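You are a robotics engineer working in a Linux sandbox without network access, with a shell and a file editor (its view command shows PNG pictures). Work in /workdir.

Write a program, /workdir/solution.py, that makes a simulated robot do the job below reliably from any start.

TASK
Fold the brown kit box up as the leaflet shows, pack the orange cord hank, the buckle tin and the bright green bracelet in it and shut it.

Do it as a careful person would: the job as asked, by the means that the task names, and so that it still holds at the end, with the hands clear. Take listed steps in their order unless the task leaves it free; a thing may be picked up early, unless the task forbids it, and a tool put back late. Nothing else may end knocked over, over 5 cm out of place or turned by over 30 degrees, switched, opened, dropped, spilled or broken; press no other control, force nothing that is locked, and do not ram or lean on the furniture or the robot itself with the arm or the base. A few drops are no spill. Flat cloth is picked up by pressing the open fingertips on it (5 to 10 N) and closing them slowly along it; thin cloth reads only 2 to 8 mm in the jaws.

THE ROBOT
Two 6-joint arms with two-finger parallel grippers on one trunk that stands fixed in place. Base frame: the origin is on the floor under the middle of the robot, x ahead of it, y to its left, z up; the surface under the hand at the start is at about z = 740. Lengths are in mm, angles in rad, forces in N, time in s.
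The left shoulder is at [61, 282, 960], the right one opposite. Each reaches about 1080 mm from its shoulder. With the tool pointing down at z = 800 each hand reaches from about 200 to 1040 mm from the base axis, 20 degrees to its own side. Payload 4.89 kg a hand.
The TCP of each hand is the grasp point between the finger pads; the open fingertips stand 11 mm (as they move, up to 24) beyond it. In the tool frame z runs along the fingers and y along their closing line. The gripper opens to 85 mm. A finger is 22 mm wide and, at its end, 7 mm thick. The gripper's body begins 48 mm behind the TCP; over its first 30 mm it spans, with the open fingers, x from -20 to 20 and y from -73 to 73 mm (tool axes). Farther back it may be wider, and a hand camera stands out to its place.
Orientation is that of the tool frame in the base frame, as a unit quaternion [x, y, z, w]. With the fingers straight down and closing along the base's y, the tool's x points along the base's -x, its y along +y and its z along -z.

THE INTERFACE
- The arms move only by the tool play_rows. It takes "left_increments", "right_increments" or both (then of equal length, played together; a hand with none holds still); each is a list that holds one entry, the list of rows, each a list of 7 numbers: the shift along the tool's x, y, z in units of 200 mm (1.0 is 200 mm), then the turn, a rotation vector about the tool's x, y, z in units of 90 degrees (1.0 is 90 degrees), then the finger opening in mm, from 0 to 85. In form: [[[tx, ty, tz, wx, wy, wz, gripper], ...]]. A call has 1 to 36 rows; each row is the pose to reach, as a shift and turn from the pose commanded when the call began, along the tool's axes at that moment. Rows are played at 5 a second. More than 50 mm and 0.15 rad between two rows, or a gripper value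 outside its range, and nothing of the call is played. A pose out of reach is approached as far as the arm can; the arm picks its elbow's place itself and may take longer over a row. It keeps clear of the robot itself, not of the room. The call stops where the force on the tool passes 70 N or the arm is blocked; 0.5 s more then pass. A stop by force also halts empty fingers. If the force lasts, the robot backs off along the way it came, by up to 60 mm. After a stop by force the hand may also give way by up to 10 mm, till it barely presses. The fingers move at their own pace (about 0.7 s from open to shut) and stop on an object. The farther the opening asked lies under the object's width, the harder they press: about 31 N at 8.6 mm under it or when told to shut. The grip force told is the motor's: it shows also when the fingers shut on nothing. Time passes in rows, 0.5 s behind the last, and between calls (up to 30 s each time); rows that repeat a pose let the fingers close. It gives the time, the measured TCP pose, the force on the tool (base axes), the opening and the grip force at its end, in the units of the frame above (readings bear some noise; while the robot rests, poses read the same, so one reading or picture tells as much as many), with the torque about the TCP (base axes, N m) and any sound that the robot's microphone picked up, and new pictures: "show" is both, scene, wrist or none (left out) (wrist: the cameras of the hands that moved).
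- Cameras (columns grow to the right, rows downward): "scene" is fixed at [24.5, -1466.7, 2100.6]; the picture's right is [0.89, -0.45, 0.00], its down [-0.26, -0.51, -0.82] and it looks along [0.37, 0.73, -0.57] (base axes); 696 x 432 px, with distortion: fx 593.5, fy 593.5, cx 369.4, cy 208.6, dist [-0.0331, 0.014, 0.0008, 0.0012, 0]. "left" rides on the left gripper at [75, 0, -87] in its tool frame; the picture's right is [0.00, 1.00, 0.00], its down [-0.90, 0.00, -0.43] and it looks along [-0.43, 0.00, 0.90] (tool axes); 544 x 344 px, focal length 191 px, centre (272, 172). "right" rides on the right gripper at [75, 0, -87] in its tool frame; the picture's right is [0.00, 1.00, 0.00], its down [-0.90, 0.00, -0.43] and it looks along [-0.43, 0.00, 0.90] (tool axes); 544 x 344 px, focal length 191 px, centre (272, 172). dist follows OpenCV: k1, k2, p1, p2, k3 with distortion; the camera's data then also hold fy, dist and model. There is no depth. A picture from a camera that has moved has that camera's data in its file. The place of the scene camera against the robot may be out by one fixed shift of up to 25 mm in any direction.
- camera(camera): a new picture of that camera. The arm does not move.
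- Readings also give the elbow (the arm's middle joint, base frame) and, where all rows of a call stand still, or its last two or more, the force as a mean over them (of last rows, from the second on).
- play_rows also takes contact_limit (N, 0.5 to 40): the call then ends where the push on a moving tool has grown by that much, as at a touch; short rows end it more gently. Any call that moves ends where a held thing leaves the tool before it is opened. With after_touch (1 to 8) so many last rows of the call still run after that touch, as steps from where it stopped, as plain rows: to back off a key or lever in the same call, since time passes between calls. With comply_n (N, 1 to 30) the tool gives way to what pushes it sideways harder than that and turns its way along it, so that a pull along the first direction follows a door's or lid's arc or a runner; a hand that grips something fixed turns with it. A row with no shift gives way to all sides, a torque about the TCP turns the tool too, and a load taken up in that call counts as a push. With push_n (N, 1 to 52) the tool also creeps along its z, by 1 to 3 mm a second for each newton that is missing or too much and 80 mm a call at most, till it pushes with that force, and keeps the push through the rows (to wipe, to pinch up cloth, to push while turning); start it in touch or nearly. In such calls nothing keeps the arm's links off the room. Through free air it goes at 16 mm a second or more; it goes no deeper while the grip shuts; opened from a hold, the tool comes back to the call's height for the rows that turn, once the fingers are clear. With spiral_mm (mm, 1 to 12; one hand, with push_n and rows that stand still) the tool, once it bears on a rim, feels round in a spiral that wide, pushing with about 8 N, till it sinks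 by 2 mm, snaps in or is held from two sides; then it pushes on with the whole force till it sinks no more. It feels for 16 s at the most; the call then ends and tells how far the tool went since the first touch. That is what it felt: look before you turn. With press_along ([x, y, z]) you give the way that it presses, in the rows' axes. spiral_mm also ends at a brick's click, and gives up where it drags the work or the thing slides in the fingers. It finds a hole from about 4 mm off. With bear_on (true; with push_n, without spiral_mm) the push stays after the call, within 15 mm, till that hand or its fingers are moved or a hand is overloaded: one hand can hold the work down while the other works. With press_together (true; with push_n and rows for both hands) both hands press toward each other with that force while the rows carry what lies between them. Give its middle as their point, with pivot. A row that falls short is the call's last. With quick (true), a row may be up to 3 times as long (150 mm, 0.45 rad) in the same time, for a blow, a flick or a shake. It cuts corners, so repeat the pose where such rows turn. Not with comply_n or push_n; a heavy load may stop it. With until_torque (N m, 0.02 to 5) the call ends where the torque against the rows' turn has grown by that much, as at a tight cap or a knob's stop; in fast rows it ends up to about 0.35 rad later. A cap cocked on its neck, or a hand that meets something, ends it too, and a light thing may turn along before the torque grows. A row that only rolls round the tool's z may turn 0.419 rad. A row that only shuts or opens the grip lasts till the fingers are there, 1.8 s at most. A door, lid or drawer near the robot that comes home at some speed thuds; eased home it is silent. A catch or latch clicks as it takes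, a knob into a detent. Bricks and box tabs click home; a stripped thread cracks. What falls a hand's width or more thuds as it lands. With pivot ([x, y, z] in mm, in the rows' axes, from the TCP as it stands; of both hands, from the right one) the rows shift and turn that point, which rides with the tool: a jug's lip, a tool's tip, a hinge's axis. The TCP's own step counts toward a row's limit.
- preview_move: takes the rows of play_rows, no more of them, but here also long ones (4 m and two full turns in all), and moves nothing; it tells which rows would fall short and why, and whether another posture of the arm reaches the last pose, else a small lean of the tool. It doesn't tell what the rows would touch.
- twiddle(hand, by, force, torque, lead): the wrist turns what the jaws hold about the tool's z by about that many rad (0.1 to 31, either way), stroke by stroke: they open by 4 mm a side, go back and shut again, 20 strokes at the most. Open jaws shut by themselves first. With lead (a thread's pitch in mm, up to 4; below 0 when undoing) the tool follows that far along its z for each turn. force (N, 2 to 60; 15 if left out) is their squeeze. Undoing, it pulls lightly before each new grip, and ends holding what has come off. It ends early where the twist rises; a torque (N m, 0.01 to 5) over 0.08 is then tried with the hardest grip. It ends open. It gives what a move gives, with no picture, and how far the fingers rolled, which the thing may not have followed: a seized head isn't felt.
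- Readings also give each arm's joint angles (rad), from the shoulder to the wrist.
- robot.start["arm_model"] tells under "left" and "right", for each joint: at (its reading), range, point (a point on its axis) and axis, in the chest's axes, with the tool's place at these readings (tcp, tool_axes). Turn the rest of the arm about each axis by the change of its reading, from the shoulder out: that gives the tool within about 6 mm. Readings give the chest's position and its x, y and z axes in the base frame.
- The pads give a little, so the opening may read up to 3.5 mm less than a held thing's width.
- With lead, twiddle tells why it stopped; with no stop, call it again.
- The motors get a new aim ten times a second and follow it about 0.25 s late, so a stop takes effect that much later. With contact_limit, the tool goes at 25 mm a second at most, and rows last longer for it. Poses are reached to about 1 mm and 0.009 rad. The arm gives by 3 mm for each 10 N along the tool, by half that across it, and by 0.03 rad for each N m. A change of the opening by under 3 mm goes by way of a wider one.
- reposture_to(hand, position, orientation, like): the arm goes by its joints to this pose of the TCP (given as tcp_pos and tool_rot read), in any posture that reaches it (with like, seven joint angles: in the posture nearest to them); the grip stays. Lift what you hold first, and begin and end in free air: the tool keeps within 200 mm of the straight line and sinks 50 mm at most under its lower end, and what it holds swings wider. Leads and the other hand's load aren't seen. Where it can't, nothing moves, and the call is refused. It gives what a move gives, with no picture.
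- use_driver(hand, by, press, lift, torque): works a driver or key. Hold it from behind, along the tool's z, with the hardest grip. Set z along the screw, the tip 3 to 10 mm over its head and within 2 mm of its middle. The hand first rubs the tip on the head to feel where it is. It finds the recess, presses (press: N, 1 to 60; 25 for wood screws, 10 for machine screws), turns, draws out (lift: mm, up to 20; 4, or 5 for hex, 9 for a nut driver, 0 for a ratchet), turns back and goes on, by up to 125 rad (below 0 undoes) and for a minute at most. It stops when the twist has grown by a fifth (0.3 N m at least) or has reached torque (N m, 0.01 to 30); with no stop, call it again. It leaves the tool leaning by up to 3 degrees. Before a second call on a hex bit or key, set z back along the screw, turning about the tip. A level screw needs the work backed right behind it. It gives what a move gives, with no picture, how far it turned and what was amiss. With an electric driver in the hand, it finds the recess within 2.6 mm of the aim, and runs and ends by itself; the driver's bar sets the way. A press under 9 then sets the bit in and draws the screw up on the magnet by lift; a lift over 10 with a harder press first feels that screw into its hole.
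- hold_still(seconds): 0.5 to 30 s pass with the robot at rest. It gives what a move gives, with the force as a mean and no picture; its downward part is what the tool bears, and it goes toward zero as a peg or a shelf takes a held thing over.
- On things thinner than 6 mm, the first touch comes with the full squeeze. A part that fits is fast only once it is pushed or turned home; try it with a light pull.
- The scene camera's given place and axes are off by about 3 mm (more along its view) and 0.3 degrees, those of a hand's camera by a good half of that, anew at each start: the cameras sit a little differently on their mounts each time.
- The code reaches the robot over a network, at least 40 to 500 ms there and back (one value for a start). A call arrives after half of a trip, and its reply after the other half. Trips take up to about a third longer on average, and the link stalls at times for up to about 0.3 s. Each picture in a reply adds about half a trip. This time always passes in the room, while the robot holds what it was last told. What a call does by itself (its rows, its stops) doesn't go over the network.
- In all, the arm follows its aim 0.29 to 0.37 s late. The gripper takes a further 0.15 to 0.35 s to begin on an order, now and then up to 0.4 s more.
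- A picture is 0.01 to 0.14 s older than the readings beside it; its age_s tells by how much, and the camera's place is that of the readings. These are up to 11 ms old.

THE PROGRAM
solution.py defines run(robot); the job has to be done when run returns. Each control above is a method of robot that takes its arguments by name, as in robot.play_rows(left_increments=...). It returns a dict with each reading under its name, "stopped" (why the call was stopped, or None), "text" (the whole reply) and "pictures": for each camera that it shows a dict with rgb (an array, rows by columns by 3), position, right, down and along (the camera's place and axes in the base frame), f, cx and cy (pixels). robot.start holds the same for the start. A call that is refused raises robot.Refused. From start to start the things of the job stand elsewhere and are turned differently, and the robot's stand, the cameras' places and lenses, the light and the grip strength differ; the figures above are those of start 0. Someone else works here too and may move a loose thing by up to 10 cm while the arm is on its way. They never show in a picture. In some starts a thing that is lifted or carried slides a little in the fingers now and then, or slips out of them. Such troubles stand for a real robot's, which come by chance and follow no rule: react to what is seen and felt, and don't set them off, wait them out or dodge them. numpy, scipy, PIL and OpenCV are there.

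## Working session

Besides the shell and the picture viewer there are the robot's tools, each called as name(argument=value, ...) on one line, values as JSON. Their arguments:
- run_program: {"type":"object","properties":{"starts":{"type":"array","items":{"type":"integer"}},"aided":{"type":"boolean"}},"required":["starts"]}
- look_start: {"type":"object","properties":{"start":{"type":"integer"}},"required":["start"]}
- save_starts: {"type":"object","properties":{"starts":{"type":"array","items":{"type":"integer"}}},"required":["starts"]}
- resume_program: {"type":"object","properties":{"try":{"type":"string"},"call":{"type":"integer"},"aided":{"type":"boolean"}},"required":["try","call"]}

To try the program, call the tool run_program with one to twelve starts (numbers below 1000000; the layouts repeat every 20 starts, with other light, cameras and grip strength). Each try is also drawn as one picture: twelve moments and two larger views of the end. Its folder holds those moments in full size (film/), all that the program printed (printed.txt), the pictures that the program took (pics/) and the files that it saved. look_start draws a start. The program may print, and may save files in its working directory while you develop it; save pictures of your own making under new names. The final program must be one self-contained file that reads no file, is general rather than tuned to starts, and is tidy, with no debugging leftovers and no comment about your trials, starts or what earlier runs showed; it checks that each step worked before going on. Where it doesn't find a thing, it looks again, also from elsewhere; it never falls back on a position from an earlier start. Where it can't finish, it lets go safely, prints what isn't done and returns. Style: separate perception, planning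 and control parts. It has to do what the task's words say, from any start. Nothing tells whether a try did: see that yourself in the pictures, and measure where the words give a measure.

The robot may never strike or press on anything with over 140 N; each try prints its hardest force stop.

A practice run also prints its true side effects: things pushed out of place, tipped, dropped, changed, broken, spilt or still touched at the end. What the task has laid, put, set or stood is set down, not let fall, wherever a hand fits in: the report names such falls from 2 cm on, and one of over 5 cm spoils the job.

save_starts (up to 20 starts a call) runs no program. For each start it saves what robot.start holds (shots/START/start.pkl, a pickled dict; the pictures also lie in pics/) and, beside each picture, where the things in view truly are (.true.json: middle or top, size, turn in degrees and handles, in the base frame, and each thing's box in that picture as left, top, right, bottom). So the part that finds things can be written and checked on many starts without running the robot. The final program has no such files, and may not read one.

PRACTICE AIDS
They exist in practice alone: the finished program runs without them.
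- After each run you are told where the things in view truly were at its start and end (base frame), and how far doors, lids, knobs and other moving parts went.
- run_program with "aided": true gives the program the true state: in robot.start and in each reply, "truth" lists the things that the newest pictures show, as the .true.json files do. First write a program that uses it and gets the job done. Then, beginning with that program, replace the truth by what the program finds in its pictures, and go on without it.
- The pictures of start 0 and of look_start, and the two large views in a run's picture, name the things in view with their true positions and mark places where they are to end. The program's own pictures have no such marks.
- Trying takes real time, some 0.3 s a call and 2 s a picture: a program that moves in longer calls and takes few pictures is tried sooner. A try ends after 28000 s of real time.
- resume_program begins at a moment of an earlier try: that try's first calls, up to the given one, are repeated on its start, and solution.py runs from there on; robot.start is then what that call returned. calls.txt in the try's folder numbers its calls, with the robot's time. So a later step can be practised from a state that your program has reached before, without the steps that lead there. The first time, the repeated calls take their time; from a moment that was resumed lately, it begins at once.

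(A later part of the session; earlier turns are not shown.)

```bash
cd /workdir && cat src/s2_planning.py
```

```text
# ======================================================================================
# Planning: where to work, how to grasp, and the fingers' paths
# ======================================================================================

GIVE = 0.45             # how far the arm yields, mm per N
GRIP_HEIGHT = 4.5       # of the fingertips over what a gripped thing lies on
PLACES = {'bracelet': (35.0, -10.0), 'tin': (-42.0, -10.0), 'hank': (0.0, 46.0)}      # in the box, in packing order
WORK_AREAS = ((175, -190, 315), (40, -330, 350))    # half width, least and greatest v that the hands need
BLANK_AREA = (140, -185, 312)
LID_SPAN = 70.0         # the opening with which the fingers straddle the lid and the back wall

# A panel that is folded on its own: where along its crease it is caught and where pressed over,
# how far over (card springs back), at what radius, and the angles between which it should then rest.
Fold = namedtuple('Fold', 'name caught pressed over radius least rest')
SIDES = [Fold(side_name(su), 30, 40, 152, 36, 80, 90) for su in (NEAR, FAR)]
LID_FOLDS = [*(Fold(wing_name(su), 205, 220, 160, 30, 85, 94) for su in (NEAR, FAR)),
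             Fold('flap', 0, 0, 105, 30, 45, 60)]
# The front wall, its top and the inner wall, as they may be found after rolling them.
FRONT_LOCKED, FRONT_LOOSE = (90, 90, 90), [(50, 50, 40), (26, 32, 1), (0, 0, 0)]
# The back wall, the lid and the flap, as they may be found while the box is being shut.
FLAP_IN, FLAP_OUT = [(87, 87, 91), (89, 82, 95), (88, 76, 100)], [(90, 72, 55), (88, 80, 55), (87, 66, 60)]
LID_SHUT, LID_SPRUNG = (87, 93, 88), [(51, 52, 65), (45, 21, 57)]
Grasp = namedtuple('Grasp', 'hand pose heading lean sway short')


class Reach:
    """Tells which poses an arm can take without stretching out or meeting the wall that
    stands behind the table's left end."""
    ELBOW, FOREARM_END = 3, 4

    def __init__(self, start, table):
        self.model, self.table = start['arm_model'], table
        self.chest, self.chest_axes = np.array(start['chest position']), np.array(start['chest axes']).T

    def chain(self, hand, angles):
        """The TCP, the tool's axes, and the joints' points and axes at these joint angles."""
        model, R, shift, points, axes = self.model[hand], self.chest_axes, self.chest, [], []
        for point, axis, at, angle in zip(model['point'], model['axis'], model['at'], angles):
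            points.append(R @ point + shift)
            axes.append(R @ axis)
            turn = rotation(axes[-1], np.degrees(angle - at))
            R, shift = turn @ R, turn @ (shift - points[-1]) + points[-1]
        return R @ model['tcp'] + shift, R @ np.transpose(model['tool_axes']), np.array(points), np.array(axes)

    def allows(self, hand, pose):
        angles, limits = np.array(self.model[hand]['at']), np.array(self.model[hand]['range'])
        limits[self.ELBOW, 0], limits[-1] = 0.3, (-np.inf, np.inf)
        worst = np.inf
        for _ in range(60):
            p, R, points, axes = self.chain(hand, angles)
            error = np.concatenate([(pose.p - p) / 300, Rot.from_matrix(pose.R @ R.T).as_rotvec()])
            size = np.linalg.norm(error)
            if size < 2e-3:
                return abs(wrap(np.degrees(angles[-1]))) < 160 and points[self.FOREARM_END, 1] < self.table.left_end - 30
            if size > 0.99 * worst:
                break
            worst, slopes = size, np.vstack([np.cross(axes, p - points).T / 300, axes.T])
            step = slopes.T @ np.linalg.solve(slopes @ slopes.T + 1e-3 * np.eye(6), error)
            angles = np.clip(angles + step * min(1, 0.4 / np.abs(step).max()), *limits.T)
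        return False

    def first(self, hand, poses):
        """The first of these poses that the arm can take, else the last."""
        return next((pose for pose in poses if self.allows(hand, pose)), poses[-1])


def viewpoint(target, height, heading=180.0, lean=0.0, sway=0.0):
    """Shut fingers, with the camera `height` over `target` and seeing it clear of them."""
    R = tool_axes(heading, lean, sway)
    sight = R @ [-sind(8), 0, cosd(8)]
    return Pose(target + sight * height / sight[2] - R @ CAMERA, R)


def overview(hand, table_z):
    return Pose.at_tip(np.array([600, 230 * SIDE[hand], table_z + 430]), tool_axes(180, 15))


def work_place(table, box):
    """Where both arms reach all round the box: across the robot's front, close to it."""
    origin = [max(678, table.near_edge + 66), min(0, table.left_end - 535), table.z]
    return Box(origin, 90 * box.flip, box.folds)


def slide_steps(box, goal, count=16):
    return [Box(box.origin + (goal.origin - box.origin) * part, box.heading + wrap(goal.heading - box.heading) * part)
            for part in np.linspace(0, 1, count + 1)]


def slide_route(box, home):
    """Home by way of a place nearer the robot: friction lets the blank turn only while it travels."""
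    nearer = Box(home.point(-30, 0), home.heading)
    return slide_steps(box, nearer) + slide_steps(nearer, home, 6)[1:]


def in_the_way(centre, radius, box, home):
    """Whether a thing here would be met by the hands at work, or by the blank as it slides home."""
    def meets(place, half_width, least, greatest):
        u, v, _ = place.local(centre)
        return np.hypot(max(abs(u) - half_width, 0), max(least - v, v - greatest, 0)) < radius

    return (any(meets(home, *area) for area in WORK_AREAS)
            or any(meets(place, *BLANK_AREA) for place in slide_steps(box, home, 6)))


def obstacles(table, box, things):
    """Points that the gripper has to keep clear of."""
    points = [edge_points(box)[0][0], *(table.clutter + UP * z for z in (10, 50, 90))]
    for thing in things:
        kind = KINDS[thing.name]
        points.append([thing.centre + UP * kind.height + towards(thing.heading) * kind.length / 2 * cosd(a)
                       + towards(thing.heading + 90) * kind.width / 2 * sind(a) for a in range(0, 360, 20)])
    return np.vstack(points)


def intrusion(pose, points):
    """How deep the deepest of these points lies in the gripper or its camera; below 0 if none does."""
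    x, y, z = ((points - pose.p) @ pose.R).T
    depth = tip_reach(pose.grip) - z
    half_x = np.interp(depth, [44, 45, 87, 88], [HALF_X, 20, 20, 40])
    half_y = np.minimum(pose.grip / 2 + np.interp(depth, [0, 37, 50, 87], [HALF_Y, 14, 32, 62]), 75)
    body = np.min([depth, half_x - np.abs(x), half_y - np.abs(y)], axis=0)
    camera = np.min([CAMERA[2] + 18 - z, 28 - np.abs(x - CAMERA[0]), 28 - np.abs(y)], axis=0)
    return max(body.max(), camera.max())


def gripping_pose(name, centre, heading, lean, sway, short, opening):
    """The tool around a thing that lies at `centre`, its fingers as low as they may go; leaning
    fingers may stop `short` of its middle."""
    kind, R = KINDS[name], tool_axes(heading, lean, sway)
    low = max(GRIP_HEIGHT, 2 + HALF_X * abs(R[2, 0]) + (opening / 2 + 2) * abs(R[2, 1]))
    middle = centre + UP * kind.height / 2 + np.sign(lean) * short * towards(heading)
    tip = middle + R[:, 2] * (low - kind.height / 2) / R[2, 2]
    return Pose(tip - tip_reach(kind.width) * R[:, 2], R, opening)


def hovering(pose):
    """Drawn back from a grasp and wide open, so that the camera sees the thing whole."""
    return pose.moved(-65 * pose.R[:, 2]).gripping(85)


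def plan_grasp(thing, reach, points):
    """The most upright grasp that an arm reaches and that leaves room round the gripper."""
    kind = KINDS[thing.name]
    if thing.name == 'hank':
        headings = [(thing.heading + end + off, abs(off)) for end in (0, 180) for off in (0, -15, 15, -30, 30)]
    else:
        headings = [(heading, 0) for heading in range(0, 360, 15)]
    leans = [(lean, 0) for lean in range(-50, 41, 10)]
    leans += [(lean, share * kind.length) for lean in (-50, 40) for share in (0.1, 0.2)]
    options = sorted(
        (abs(lean) + 0.5 * max(lean, 0) + 2.5 * abs(sway) + 0.7 * off + 4 * short + 0.02 * abs(wrap(heading - 180)),
         heading, lean, sway, short)
        for (heading, off), (lean, short), sway in itertools.product(headings, leans, (0, -8, 8, -16, 16)))
    hand = 'left' if thing.centre[1] > 0 else 'right'
    across_it = kind.width if thing.name == 'hank' else kind.length
    for spare, room in ((22, 8), (10, 0), (8, -6)):
        for _, *way in options:
            pose = gripping_pose(thing.name, thing.centre, *way, min(85, across_it + spare))
            if intrusion(pose, points) < -room and reach.allows(hand, pose) and reach.allows(hand, hovering(pose)):
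                return Grasp(hand, pose, *way)
    raise Setback(f'the {thing.name} lies where no hand can take it')


def parking_spot(thing, grasp, reach, table, box, home, others):
    """The nearest free place that is out of the way and from which the thing is taken up upright."""
    radius = KINDS[thing.name].length / 2
    spots = [np.array([x, y * SIDE[grasp.hand], table.z]) for x in range(640, 980, 20) for y in range(120, 520, 20)]
    for gap, spot in itertools.product((45, 20), sorted(spots, key=lambda spot: np.linalg.norm(spot - thing.centre))):
        clear = (table.margin(spot) > radius + gap and not in_the_way(spot, radius + gap / 3, box, home)
                 and np.all(np.linalg.norm(table.clutter - spot, axis=1) > radius + gap + 20)
                 and all(np.linalg.norm(other.centre - spot) > radius + gap + KINDS[other.name].length / 2 for other in others))
        if clear and all(reach.allows(grasp.hand, hovering(gripping_pose(thing.name, spot + shift, *turn, 0)))
                         for shift, turn in ((0, grasp[2:]), ([15, 15, 0], (180, 0, 0, 0)))):
            return spot
    raise Setback(f'there is no free place for the {thing.name}')


def carry_route(box, start, end):
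    """Points for a carried thing's underside: low over the table, round the raised lid on its far
    side, and over the walls."""
    over, low, outside = RIM + 8, 30.0, 200.0
    (u0, v0, _), (u1, v1, _) = box.local(start), box.local(end)
    lifted = box.point(u0, v0, over if abs(u0) < 160 and -140 < v0 < 240 else low)
    if v0 < -140:
        return [lifted, box.point(u1, -140, low), box.point(u1, -140, over), box.point(u1, v1, over)]
    if abs(u0) < 90 and abs(v0) < 75:
        return [lifted, box.point(u1, v1, over)]
    height = lifted[2] - box.origin[2]
    round_lid = [box.point(outside, v0, height), box.point(outside, 65, height)] if v0 > 65 else []
    return [lifted, *round_lid, box.point(155, 0, height), box.point(155, 0, over), box.point(u1, v1, over)]


def lies_packed(box, thing):
    """Whether the thing lies within the walls and clear of where the wings and the flap come down."""
    kind, (u, v, _), turn = KINDS[thing.name], box.local(thing.centre), thing.heading - box.heading
    half_u = np.hypot(kind.length * sind(turn), kind.width * cosd(turn)) / 2
    half_v = np.hypot(kind.length * cosd(turn), kind.width * sind(turn)) / 2
    return abs(u) + half_u < 77 and -53 < v - half_v and v + half_v < 77


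def pressing(pose, force):
    return pose.moved(-UP * GIVE * force)


def holder(box, hand, v, z=CARD, lean=35.0, sway=0.0):
    """Shut fingers that lean away from the other hand, their lower edge on the box's middle line."""
    toward = 1 if hand == box.front_hand else -1
    R = box.tool(90 * toward, -lean, sway * toward)
    return Pose.at_tip(box.point(0, v, z) + HALF_X * R[:, 0] + UP * HALF_Y * abs(R[2, 1]), R)


def pusher(box, v, z, lean):
    """The front hand's shut fingers, their leading edge at (v, z)."""
    R = box.tool(90, -lean)
    return Pose.at_tip(box.point(0, v, z) - HALF_X * R[:, 0], R)


def straddle(box, first, second):
    """Open fingers on the box's middle line with their tips at two points (v, z), the lesser v first."""
    first, second = np.array(first, float), np.array(second, float)
    R = box.tool(180, 0, heading_of(second - first))
    return Pose.at_tip(box.point(0, *(first + second) / 2), R, np.linalg.norm(second - first))


class Crease:
    """A crease whose panel lay flat, worked at one place `along` it; `length` is the card beyond it."""

    def __init__(self, box, name, along=0.0, length=None):
        panel = PANELS[name]
        self.box, self.heading, self.out = box, panel.out, box.axes @ towards(panel.out)
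        self.hinge = box.point(*((panel.hinge[0], along) if panel.hinge[0] else panel.hinge), CARD / 2)
        self.length = length or np.max((np.array(panel.outline) - panel.hinge) @ towards(panel.out)[:2])

    def point(self, radius, angle, off=CARD / 2):
        """A point `radius` along the panel folded by `angle`, `off` outside its middle plane."""
        return (self.hinge + self.out * (radius * cosd(angle) + off * sind(angle))
                + UP * (radius * sind(angle) - off * cosd(angle)))

    def finger(self, contact, lean=0.0):
        """Shut fingers, camera outward, with their leading edge at `contact`."""
        R = self.box.tool(self.heading, lean)
        return Pose.at_tip(contact + HALF_X * R[:, 0], R)

    def lifting(self, bite, below, angles):
        """The fingers, pushed `bite` into the cut edge, take it round the crease."""
        return [self.finger(self.point(self.length - bite, angle) - UP * below) for angle in angles]

    def pushing_over(self, start, over, radius):
        """The fingers get under a panel that rests at `start` and press it over to `over`."""
        if start < 45:
            path = [self.finger(self.point(self.length + 8, 0, -3))]
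            for angle in np.linspace(start, 72, 5):
                contact = self.point(self.length, angle) - UP * (self.length * sind(72) - 0.62 * radius)
                path.append(self.finger(np.maximum(contact, [-np.inf, -np.inf, self.box.origin[2] + 4])))
        else:
            path = [self.finger(self.point(radius + 6, 30))]
        return path + [self.finger(self.point(np.interp(angle, [90, 130], [0.65 * radius, radius]), angle))
                       for angle in (90, *np.linspace(105, over, 7))]

    def letting_up(self, over, radius):
        path = [self.finger(self.point(radius, angle)) for angle in np.linspace(over, min(over, 110), 4)]
        clear = self.finger(self.point(radius + 5, 45, CARD))
        return path + [clear, clear.moved(UP * 60)]


def ear_sweep(box, su, sv):
    """The shut fingers come from outside and swing an ear in, round its upright crease."""
    outward = 15 if su == FAR else 22
    path = []
    for angle in (-55, *np.linspace(-45, 85, 10)):
        radius, z = np.interp(angle, [-45, 20], [38, 40]), np.interp(angle, [40, 100], [12, 24])
        off = CARD / 2 + HALF_X * abs(sind(angle)) + HALF_Y * abs(cosd(angle))
        tip = box.point(su * (87 - radius * sind(angle) + off * cosd(angle)),
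                        sv * (73.3 + radius * cosd(angle) + off * sind(angle)), z)
        path.append(Pose.at_tip(tip, box.tool(90 * sv, 0, -su * sv * np.interp(angle, [40, 85], [outward, 0]))))
    return path


def ear_pinch(box, su, sv, gap):
    """Two paths: the fingers open astride the side wall, then squeeze the ear toward it to `gap`."""
    def inner_pad(u, v, z, opening):
        return Pose.at_tip(box.point(su * (u + opening / 2), sv * v, z), box.tool(90 * sv), opening)

    astride = [inner_pad(48, 89, 24, opening) for opening in (20, 40, 62, 62, 62)]
    astride += [inner_pad(50, 70, 30, 62), inner_pad(52, 48, 30, 62)]
    squeeze = [inner_pad(np.interp(opening, [gap, 35, 62], [87.5 - gap, 56, 52]), 48, 26, opening)
               for opening in (50, 35, 22, gap)]
    return astride, squeeze


def front_states(box, *states):
    return [box.folded(dict(zip(('front wall', 'wall top', 'inner wall'), state))) for state in states]


def rolling_paths(box):
    """Three paths. The upper of the open fingers lands far out on the inner wall and keeps to that
    spot, as it would curl if it had to slide: it draws the front wall up, then rolls the inner wall
    in while the lower finger keeps the wall upright. Last they squeeze the two together, rising."""
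    def on_inner_wall(angle):
        return np.array([-69.7, 48.5]) + 36 * towards(90 - angle)[:2] + CARD / 2 * towards(180 - angle)[:2]

    draw = [straddle(box, upper - 47 * towards(44)[:2], upper) for upper in ((-185, 48), (-139, 53), (-113, 69), (-84, 74.5))]
    draw.append(straddle(box, (-88, 33), (-56, 67.5)))
    roll = [straddle(box, (-79.5, 26), (-38.5, 55)),
            *(straddle(box, (-79, z), on_inner_wall(angle)) for z, angle in ((23, 105), (22, 122), (19, 140))),
            straddle(box, (-78.5, 15), (-48.5, 15))]
    squeeze = [straddle(box, (-78, z), (-78 + max(opening, 10), z)).gripping(opening)
               for opening, z in ((24, 14), (18, 15), (12, 17), (0, 20), (0, 23), (0, 26))]
    return draw, roll, squeeze


def tab_settling(box):
    """Two paths: the fingers close lightly on the rolled wall; then they rub down it, so that its
    tabs find their slots."""
    def astride(z, opening):
        return straddle(box, (-78, z), (-68, z)).gripping(opening)

    return [astride(28, 16), astride(28, 7.5)], [astride(19, 7.5)]


def on_lid(back_wall, lid, radius, off=CARD / 2):
    """The (v, z) of a point `radius` along the lid's outside, at these folds."""
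    slope = back_wall + lid
    return ([76.5, CARD / 2] + 47.2 * towards(back_wall)[:2] + radius * towards(slope)[:2] + off * towards(slope - 90)[:2])


def lid_end(box):
    return on_lid(box.folds['back wall'], box.folds['lid'], 142.9, 0)


def flap_pinch(box, back_wall, opening, out=0.0):
    """The fingers round the standing flap, with the back wall folded this far."""
    R = box.tool(180, 0, back_wall / 2)
    return Pose.at_tip(box.point(0, *on_lid(back_wall, box.folds['lid'], 142.9, 0)) - (13 + out) * R[:, 2], R, opening)


def lid_bending_paths(box):
    """Two paths: from behind, the shut fingers push the back wall upright and bend the lid
    forward; then they let it spring back."""
    crease = Crease(box, 'back wall')
    push = [crease.finger(box.point(0, 280, 200)), crease.finger(box.point(0, 262, 75), 15),
            crease.finger(box.point(0, 232, 70), 32)]
    push += [crease.finger(crease.point(168, angle), np.interp(angle, [55, 88], [35, 15])) for angle in np.linspace(30, 88, 8)]
    push += [crease.finger(box.point(0, *on_lid(90, lid, 115)), 15) for lid in (15, 30, 46)]
    return push, [crease.finger(box.point(0, v, z), 15) for v, z in ((70, 160), (150, 150), (235, 130), (235, 230))]


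def lid_approach(box):
    """The open fingers come from behind: the upper one for the lid, the lower for the back wall."""
    return [straddle(box, (v, z), np.array([v, z]) + LID_SPAN * towards(-slant)[:2]) for v, z, slant in (
        (245, 230, 0), (240, 110, 15), (195, 74, 38), (150, 80, 48), (115, 89, 52), (85, 93, 56))]


def lid_straddle(box, lid, lower=(76.5, 38.0)):
    """One finger keeps the back wall upright while the other bends the lid to this angle."""
    to_hinge = on_lid(90, lid, 0) - lower
    ahead = to_hinge @ towards(90 + lid)[:2]
    return straddle(box, on_lid(90, lid, np.sqrt(ahead ** 2 + LID_SPAN ** 2 - to_hinge @ to_hinge) - ahead), lower)


def lid_states(box, *states):
    return [box.folded(dict(zip(('back wall', 'lid', 'flap'), state))) for state in states]


def flap_sweep(box):
    """From the foot of the front wall, the shut fingers rise before the flap's tip and take it in
    over the rim. They sink with it as it swings, since it would bind if it had to slide on them."""
    return [pusher(box, -86, 44, 25), *(pusher(box, v, z, 15) for v, z in (
        (-98, 58), (-98, 67), (-89, 66), (-78, 60), (-68, 57.5), (-60, 57)))]
```

```bash
cd /workdir && cat src/s0_geometry.py src/s3_control.py
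```

```text
"""Folds the kit box, packs the hank, the tin and the bracelet in it and shuts it.

The parts, in order: geometry, perception, planning, control, and the job's steps.
Lengths are in mm, angles in degrees, forces in N.
"""
import itertools
import re
from collections import namedtuple

import cv2
import numpy as np
from scipy.spatial.transform import Rotation as Rot


class Setback(Exception):
    """A step that did not work and could not be put right."""


# ======================================================================================
# Geometry: the hands, the box and the things
# ======================================================================================

HANDS = ('left', 'right')
SIDE = {'left': 1, 'right': -1}
OTHER = {'left': 'right', 'right': 'left'}
UP = np.array([0.0, 0.0, 1.0])
TIP = 24.0              # shut fingertips beyond the TCP
HALF_X = 11.0           # half the width of a finger
HALF_Y = 7.0            # half the thickness of the shut fingertips
CAMERA = np.array([75.0, 0.0, -87.0])
CARD = 3.0              # thickness of the card
RIM = 50.0              # height of the rolled front wall
NEAR, FAR = -1, 1
FRONT, BACK = -1, 1

Kind = namedtuple('Kind', 'length width height')
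KINDS = {'bracelet': Kind(70.0, 64.0, 18.0), 'tin': Kind(50.0, 50.0, 19.0), 'hank': Kind(104.0, 29.0, 20.0)}
Thing = namedtuple('Thing', 'name centre heading')      # centre: on what it lies on; heading: of its length
Panel = namedtuple('Panel', 'parent hinge out outline')


def cosd(a):
    return np.cos(np.radians(a))


def sind(a):
    return np.sin(np.radians(a))


def wrap(a, period=360.0):
    return (a + period / 2) % period - period / 2


def towards(heading):
    return np.array([cosd(heading), sind(heading), 0.0])


def heading_of(way):
    return np.degrees(np.arctan2(way[1], way[0]))


def rotation(axis, angle):
    """The matrix that turns about a unit axis."""
    x, y, z = axis
    cross = np.array([[0, -z, y], [z, 0, -x], [-y, x, 0]])
    return np.eye(3) + sind(angle) * cross + (1 - cosd(angle)) * cross @ cross


def tool_axes(heading, lean=0.0, sway=0.0):
    """A tool pointing down with its camera toward `heading`; its top leans toward the
    camera by `lean` and to the camera's left by `sway`."""
    ahead, left = towards(heading), towards(heading + 90)
    upright = np.column_stack([ahead, -left, -UP])
    return Rot.from_rotvec(np.radians(lean * left - sway * ahead)).as_matrix() @ upright


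def tip_reach(opening):
    """How far the fingertips stand beyond the TCP: they draw back on their links as they open."""
    link, shut = 57.15, -5.4
    sine = sind(shut) + opening / 2 / link
    return TIP - link * (cosd(shut) - np.sqrt(1 - sine * sine))


class Pose:
    """A TCP position and tool axes in the base frame, with a finger opening."""

    def __init__(self, p, R, grip=0.0):
        self.p, self.R, self.grip = np.array(p, float), R, float(grip)

    @staticmethod
    def at_tip(tip, R, grip=0.0):
        """The pose that has the middle between the fingertips at `tip`."""
        return Pose(tip - tip_reach(grip) * R[:, 2], R, grip)

    @property
    def tip(self):
        return self.p + TIP * self.R[:, 2]

    def moved(self, shift):
        return Pose(self.p + shift, self.R, self.grip)

    def gripping(self, grip):
        return Pose(self.p, self.R, grip)


def side_name(su):
    return 'near side' if su == NEAR else 'far side'


def wing_name(su):
    return 'near wing' if su == NEAR else 'far wing'


def ear_name(su, sv):
    return ('near' if su == NEAR else 'far') + (' front ear' if sv == FRONT else ' back ear')


def blank_panels():
    """The flat blank in the box's frame, parents first: each panel's crease (a point on it and
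    the heading in which the panel leaves it) and its outline."""
    def whole(*half):
        return [*half, *[(-u, v) for u, v in reversed(half)]]

    panels = {
        'base': Panel(None, (0, 0), 0, whole((86.5, -76.5), (86.5, 76.5))),
        'front wall': Panel('base', (0, -76.5), 270, whole((87.5, -76.5), (87.5, -123.5))),
        'wall top': Panel('front wall', (0, -123.5), 270, whole((87.5, -123.5), (87.5, -130.3))),
        'inner wall': Panel('wall top', (0, -130.3), 270, whole(
            (83.5, -130.3), (81, -175), (63, -175), (63, -178), (32, -178), (32, -175))),
        'back wall': Panel('base', (0, 76.5), 90, whole((86, 76.5), (86, 123.7))),
        'lid': Panel('back wall', (0, 123.7), 90, whole((82, 123.7), (82, 266.6))),
        'flap': Panel('lid', (0, 266.6), 90, whole((77.5, 266.6), (66, 306))),
    }
    for su in (NEAR, FAR):
        def sided(*outline):
            return [(su * u, v) for u, v in outline]

        out = 90 - 90 * su
        panels[side_name(su)] = Panel('base', (su * 86.5, 0), out, sided(
            (86.5, -73.3), (133.5, -73.3), (133.5, 73.3), (86.5, 73.3)))
        panels[ear_name(su, FRONT)] = Panel(side_name(su), (su * 110, -73.3), 270, sided(
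            (89.5, -73.3), (131.5, -73.3), (131.5, -113), (121, -132.5), (89.5, -132.5)))
        panels[ear_name(su, BACK)] = Panel(side_name(su), (su * 110, 73.3), 90, sided(
            (89.5, 73.3), (131.5, 73.3), (131.5, 109), (121, 127.5), (89.5, 127.5)))
        panels[wing_name(su)] = Panel('lid', (su * 82, 200), out, sided(
            (82, 131), (93.7, 133.3), (105, 145), (113.7, 158), (120.7, 172), (121, 246), (82, 261)))
    return panels


PANELS = blank_panels()


class Box:
    """Where the box is and how far each panel is folded. Its frame has the origin on the table
    under the middle of the base, u away from the robot, v from the front wall to the lid, z up."""

    def __init__(self, origin, heading, folds=None):
        self.origin, self.heading = np.array(origin, float), wrap(heading)
        self.folds = {name: 0.0 for name in PANELS} | (folds or {})
        self.flip = 1 if self.heading > 0 else -1
        self.axes = np.column_stack([towards(heading - 90 * self.flip), towards(heading), UP])
        self.front_hand, self.back_hand = HANDS[::-self.flip]

    def folded(self, folds):
        return Box(self.origin, self.heading, self.folds | folds)

    def point(self, u, v, z=0.0):
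        return self.origin + self.axes @ [u, v, z]

    def way(self, u, v, z=0.0):
        return self.axes @ [u, v, z]

    def local(self, p):
        return (np.asarray(p) - self.origin) @ self.axes

    def tool(self, heading, lean=0.0, sway=0.0):
        return tool_axes(heading_of(self.axes @ towards(heading)), lean, sway * self.flip)

    def frames(self):
        """For each panel, the turn and shift that take its flat middle plane to the base frame."""
        frames = {}
        for name, panel in PANELS.items():
            R, shift = frames[panel.parent] if panel.parent else (self.axes, self.point(0, 0, CARD / 2))
            turn, hinge = rotation(towards(panel.out - 90), self.folds[name]), np.array([*panel.hinge, 0.0])
            frames[name] = R @ turn, shift + R @ (hinge - turn @ hinge)
        return frames

    def faces(self):
        """The outlines of both faces of every panel."""
        return [np.array(PANELS[name].outline) @ R[:, :2].T + shift + z * R[:, 2]
                for name, (R, shift) in self.frames().items() for z in (-CARD / 2, CARD / 2)]


# ======================================================================================
# Control: moving the arms
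# ======================================================================================

class Stopped(Setback):
    """A move that ended early: the tool met something, or lost what it carried."""


class Arms:
    """Plays paths of absolute poses, and keeps track of what was commanded."""
    ROWS = 36

    def __init__(self, robot):
        self.robot, self.clicks = robot, 0
        self.last = robot.hold_still(seconds=0.5)
        self.aim = {hand: self.measured(hand).gripping(np.clip(self.width(hand), 0, 85)) for hand in HANDS}

    def measured(self, hand):
        return Pose(self.last[hand + '_tcp_pos'], Rot.from_quat(self.last[hand + '_tool_rot']).as_matrix())

    def force(self, hand):
        return np.array(self.last.get(hand + '_mean force') or self.last[hand + '_wrist_force'])

    def width(self, hand):
        return self.last[hand + '_gripper_width']

    def _read(self, reply):
        self.last = reply
        self.clicks += reply['text'].count('click')

    def wait(self, seconds):
        self._read(self.robot.hold_still(seconds=seconds))

    def _rows(self, hand, path, step, turn):
        rows, a = [], self.aim[hand]
        for b in path:
            if abs(b.grip - a.grip) < 3:        # so small a change would go by way of a wider opening
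                b = b.gripping(a.grip)
            spin = Rot.from_matrix(a.R.T @ b.R).as_rotvec()
            count = max(1, int(np.ceil(max(np.linalg.norm(b.p - a.p) / step, np.linalg.norm(spin) / turn) - 1e-6)))
            rows += [Pose(a.p + (b.p - a.p) * part, a.R @ Rot.from_rotvec(spin * part).as_matrix(), b.grip)
                     for part in np.linspace(0, 1, count + 1)[1:]]
            a = b
        return rows

    def _send(self, rows, **options):
        for hand, poses in rows.items():
            a = self.aim[hand]
            options[hand + '_increments'] = [[
                [*(a.R.T @ (b.p - a.p) / 200).tolist(),
                 *(Rot.from_matrix(a.R.T @ b.R).as_rotvec() / (np.pi / 2)).tolist(), b.grip] for b in poses]]
        self._read(self.robot.play_rows(**options))
        stopped = self.last['stopped']
        if stopped:
            self.wait(0.8)
        for hand in HANDS:
            aim, now = rows[hand][-1] if hand in rows else self.aim[hand], self.measured(hand)
            fell_short = np.linalg.norm(now.p - aim.p) > 6 + 1.5 * GIVE * np.linalg.norm(self.force(hand))
            self.aim[hand] = now.gripping(aim.grip) if stopped or fell_short else aim
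        return stopped

    def play(self, paths, step=40.0, turn=0.14, rest=0, touch=None, carrying=False):
        """Moves each hand in `paths` through its poses, by `step` mm and `turn` rad a row at most,
        and stays for `rest` rows. Returns whether a touch of `touch` N ended it. Card that slips
        past the fingers stops a call too; unless something is being carried, the move goes on."""
        rows = {hand: self._rows(hand, path, step, turn) for hand, path in paths.items()}
        count = max(map(len, rows.values())) + rest
        rows = {hand: poses + poses[-1:] * (count - len(poses)) for hand, poses in rows.items()}
        idle = {hand: self.aim[hand] for hand in HANDS if hand not in rows}
        options = {'contact_limit': touch} if touch else {}
        for _ in range(count // self.ROWS + 12):
            stopped = self._send({hand: poses[:self.ROWS] for hand, poses in rows.items()}, **options)
            if stopped and (carrying or 'left the tool' not in stopped):
                if idle:
                    self._send({hand: self._rows(hand, [pose, pose], 25.0, 0.14) for hand, pose in idle.items()})
                if touch and 'as was asked' in stopped:
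                    return True
                raise Stopped(stopped)
            row = re.search(r'row (\d+)', stopped or '')
            done = max(1, int(row.group(1)) - 1) if row else 1 if stopped else self.ROWS
            rows = {hand: poses[done:] or (poses[-1:] if stopped else []) for hand, poses in rows.items()}
            count = max(map(len, rows.values()))
            if not count:
                return False
            if stopped:
                rows.update({hand: [pose] * count for hand, pose in idle.items()})
            bridges = {hand: self._rows(hand, poses[:1], 25.0 if hand in idle else min(45.0, 2 * step), 0.14)
                       for hand, poses in rows.items()}
            longest = max(map(len, bridges.values()))
            rows = {hand: bridge + bridge[-1:] * (longest - len(bridge)) + rows[hand][1:] for hand, bridge in bridges.items()}
        raise Stopped('the move was stopped again and again')

    def move(self, hand, *path, **options):
        return self.play({hand: path}, **options)

    def grip(self, hand, opening, rest=4):
        self.move(hand, self.aim[hand].gripping(opening), rest=rest)

    def bear(self, hands, force):
        """Shifts the hands until each presses straight down with this force."""
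        for _ in range(2):
            errors = {hand: self.force(hand) - UP * force for hand in hands}
            if max(map(np.linalg.norm, errors.values())) < 3:
                break
            self.play({hand: [self.aim[hand].moved(np.clip(0.85 * GIVE * error, -6, 6))]
                       for hand, error in errors.items()}, step=4, rest=2)

    def press(self, poses, force):
        """From just above, presses the fingers on what lies at these poses."""
        self.play({hand: [pose.moved(UP * 3), pressing(pose, force)] for hand, pose in poses.items()}, step=4, rest=2)

    @staticmethod
    def _roll(hand, pose):
        """The heading back along the arm (the middle of the wrist's range), and the camera's from it."""
        reach = pose.p[:2] - 150 * pose.R[:2, 2] - [60, 420 * SIDE[hand]]
        back = heading_of(reach) + 180 + SIDE[hand] * np.degrees(np.arcsin(min(1, 130 / np.linalg.norm(reach))))
        upright = Rot.align_vectors([-UP], [pose.R[:, 2]])[0].apply(pose.R[:, 0])
        return back, wrap(heading_of(upright) - back)

    def _route(self, hand, goal, height):
        a = self.aim[hand].moved(UP * max(0.0, height - self.aim[hand].tip[2]))
        b = goal.moved(UP * max(0.0, height - goal.tip[2]))
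        (back_a, roll_a), (back_b, roll_b) = self._roll(hand, a), self._roll(hand, b)
        if abs(roll_a - roll_b) < 150:
            return [a, b, goal]
        heading = back_a + wrap(back_b - back_a) / 2 + (roll_a + roll_b) / 2
        return [a, Pose.at_tip((a.tip + b.tip) / 2, tool_axes(heading), goal.grip), b, goal]

    def travel(self, goals, height):
        """Through free air: up till the fingertips are at `height`, across while turning the way
        that the wrist allows, and down."""
        self.play({hand: self._route(hand, goal, height) for hand, goal in goals.items()})
        missed = {hand: [goal] for hand, goal in goals.items() if np.linalg.norm(self.measured(hand).p - goal.p) > 2.5}
        if missed:
            self.aim.update({hand: self.measured(hand).gripping(goals[hand].grip) for hand in missed})
            self.play(missed)
```

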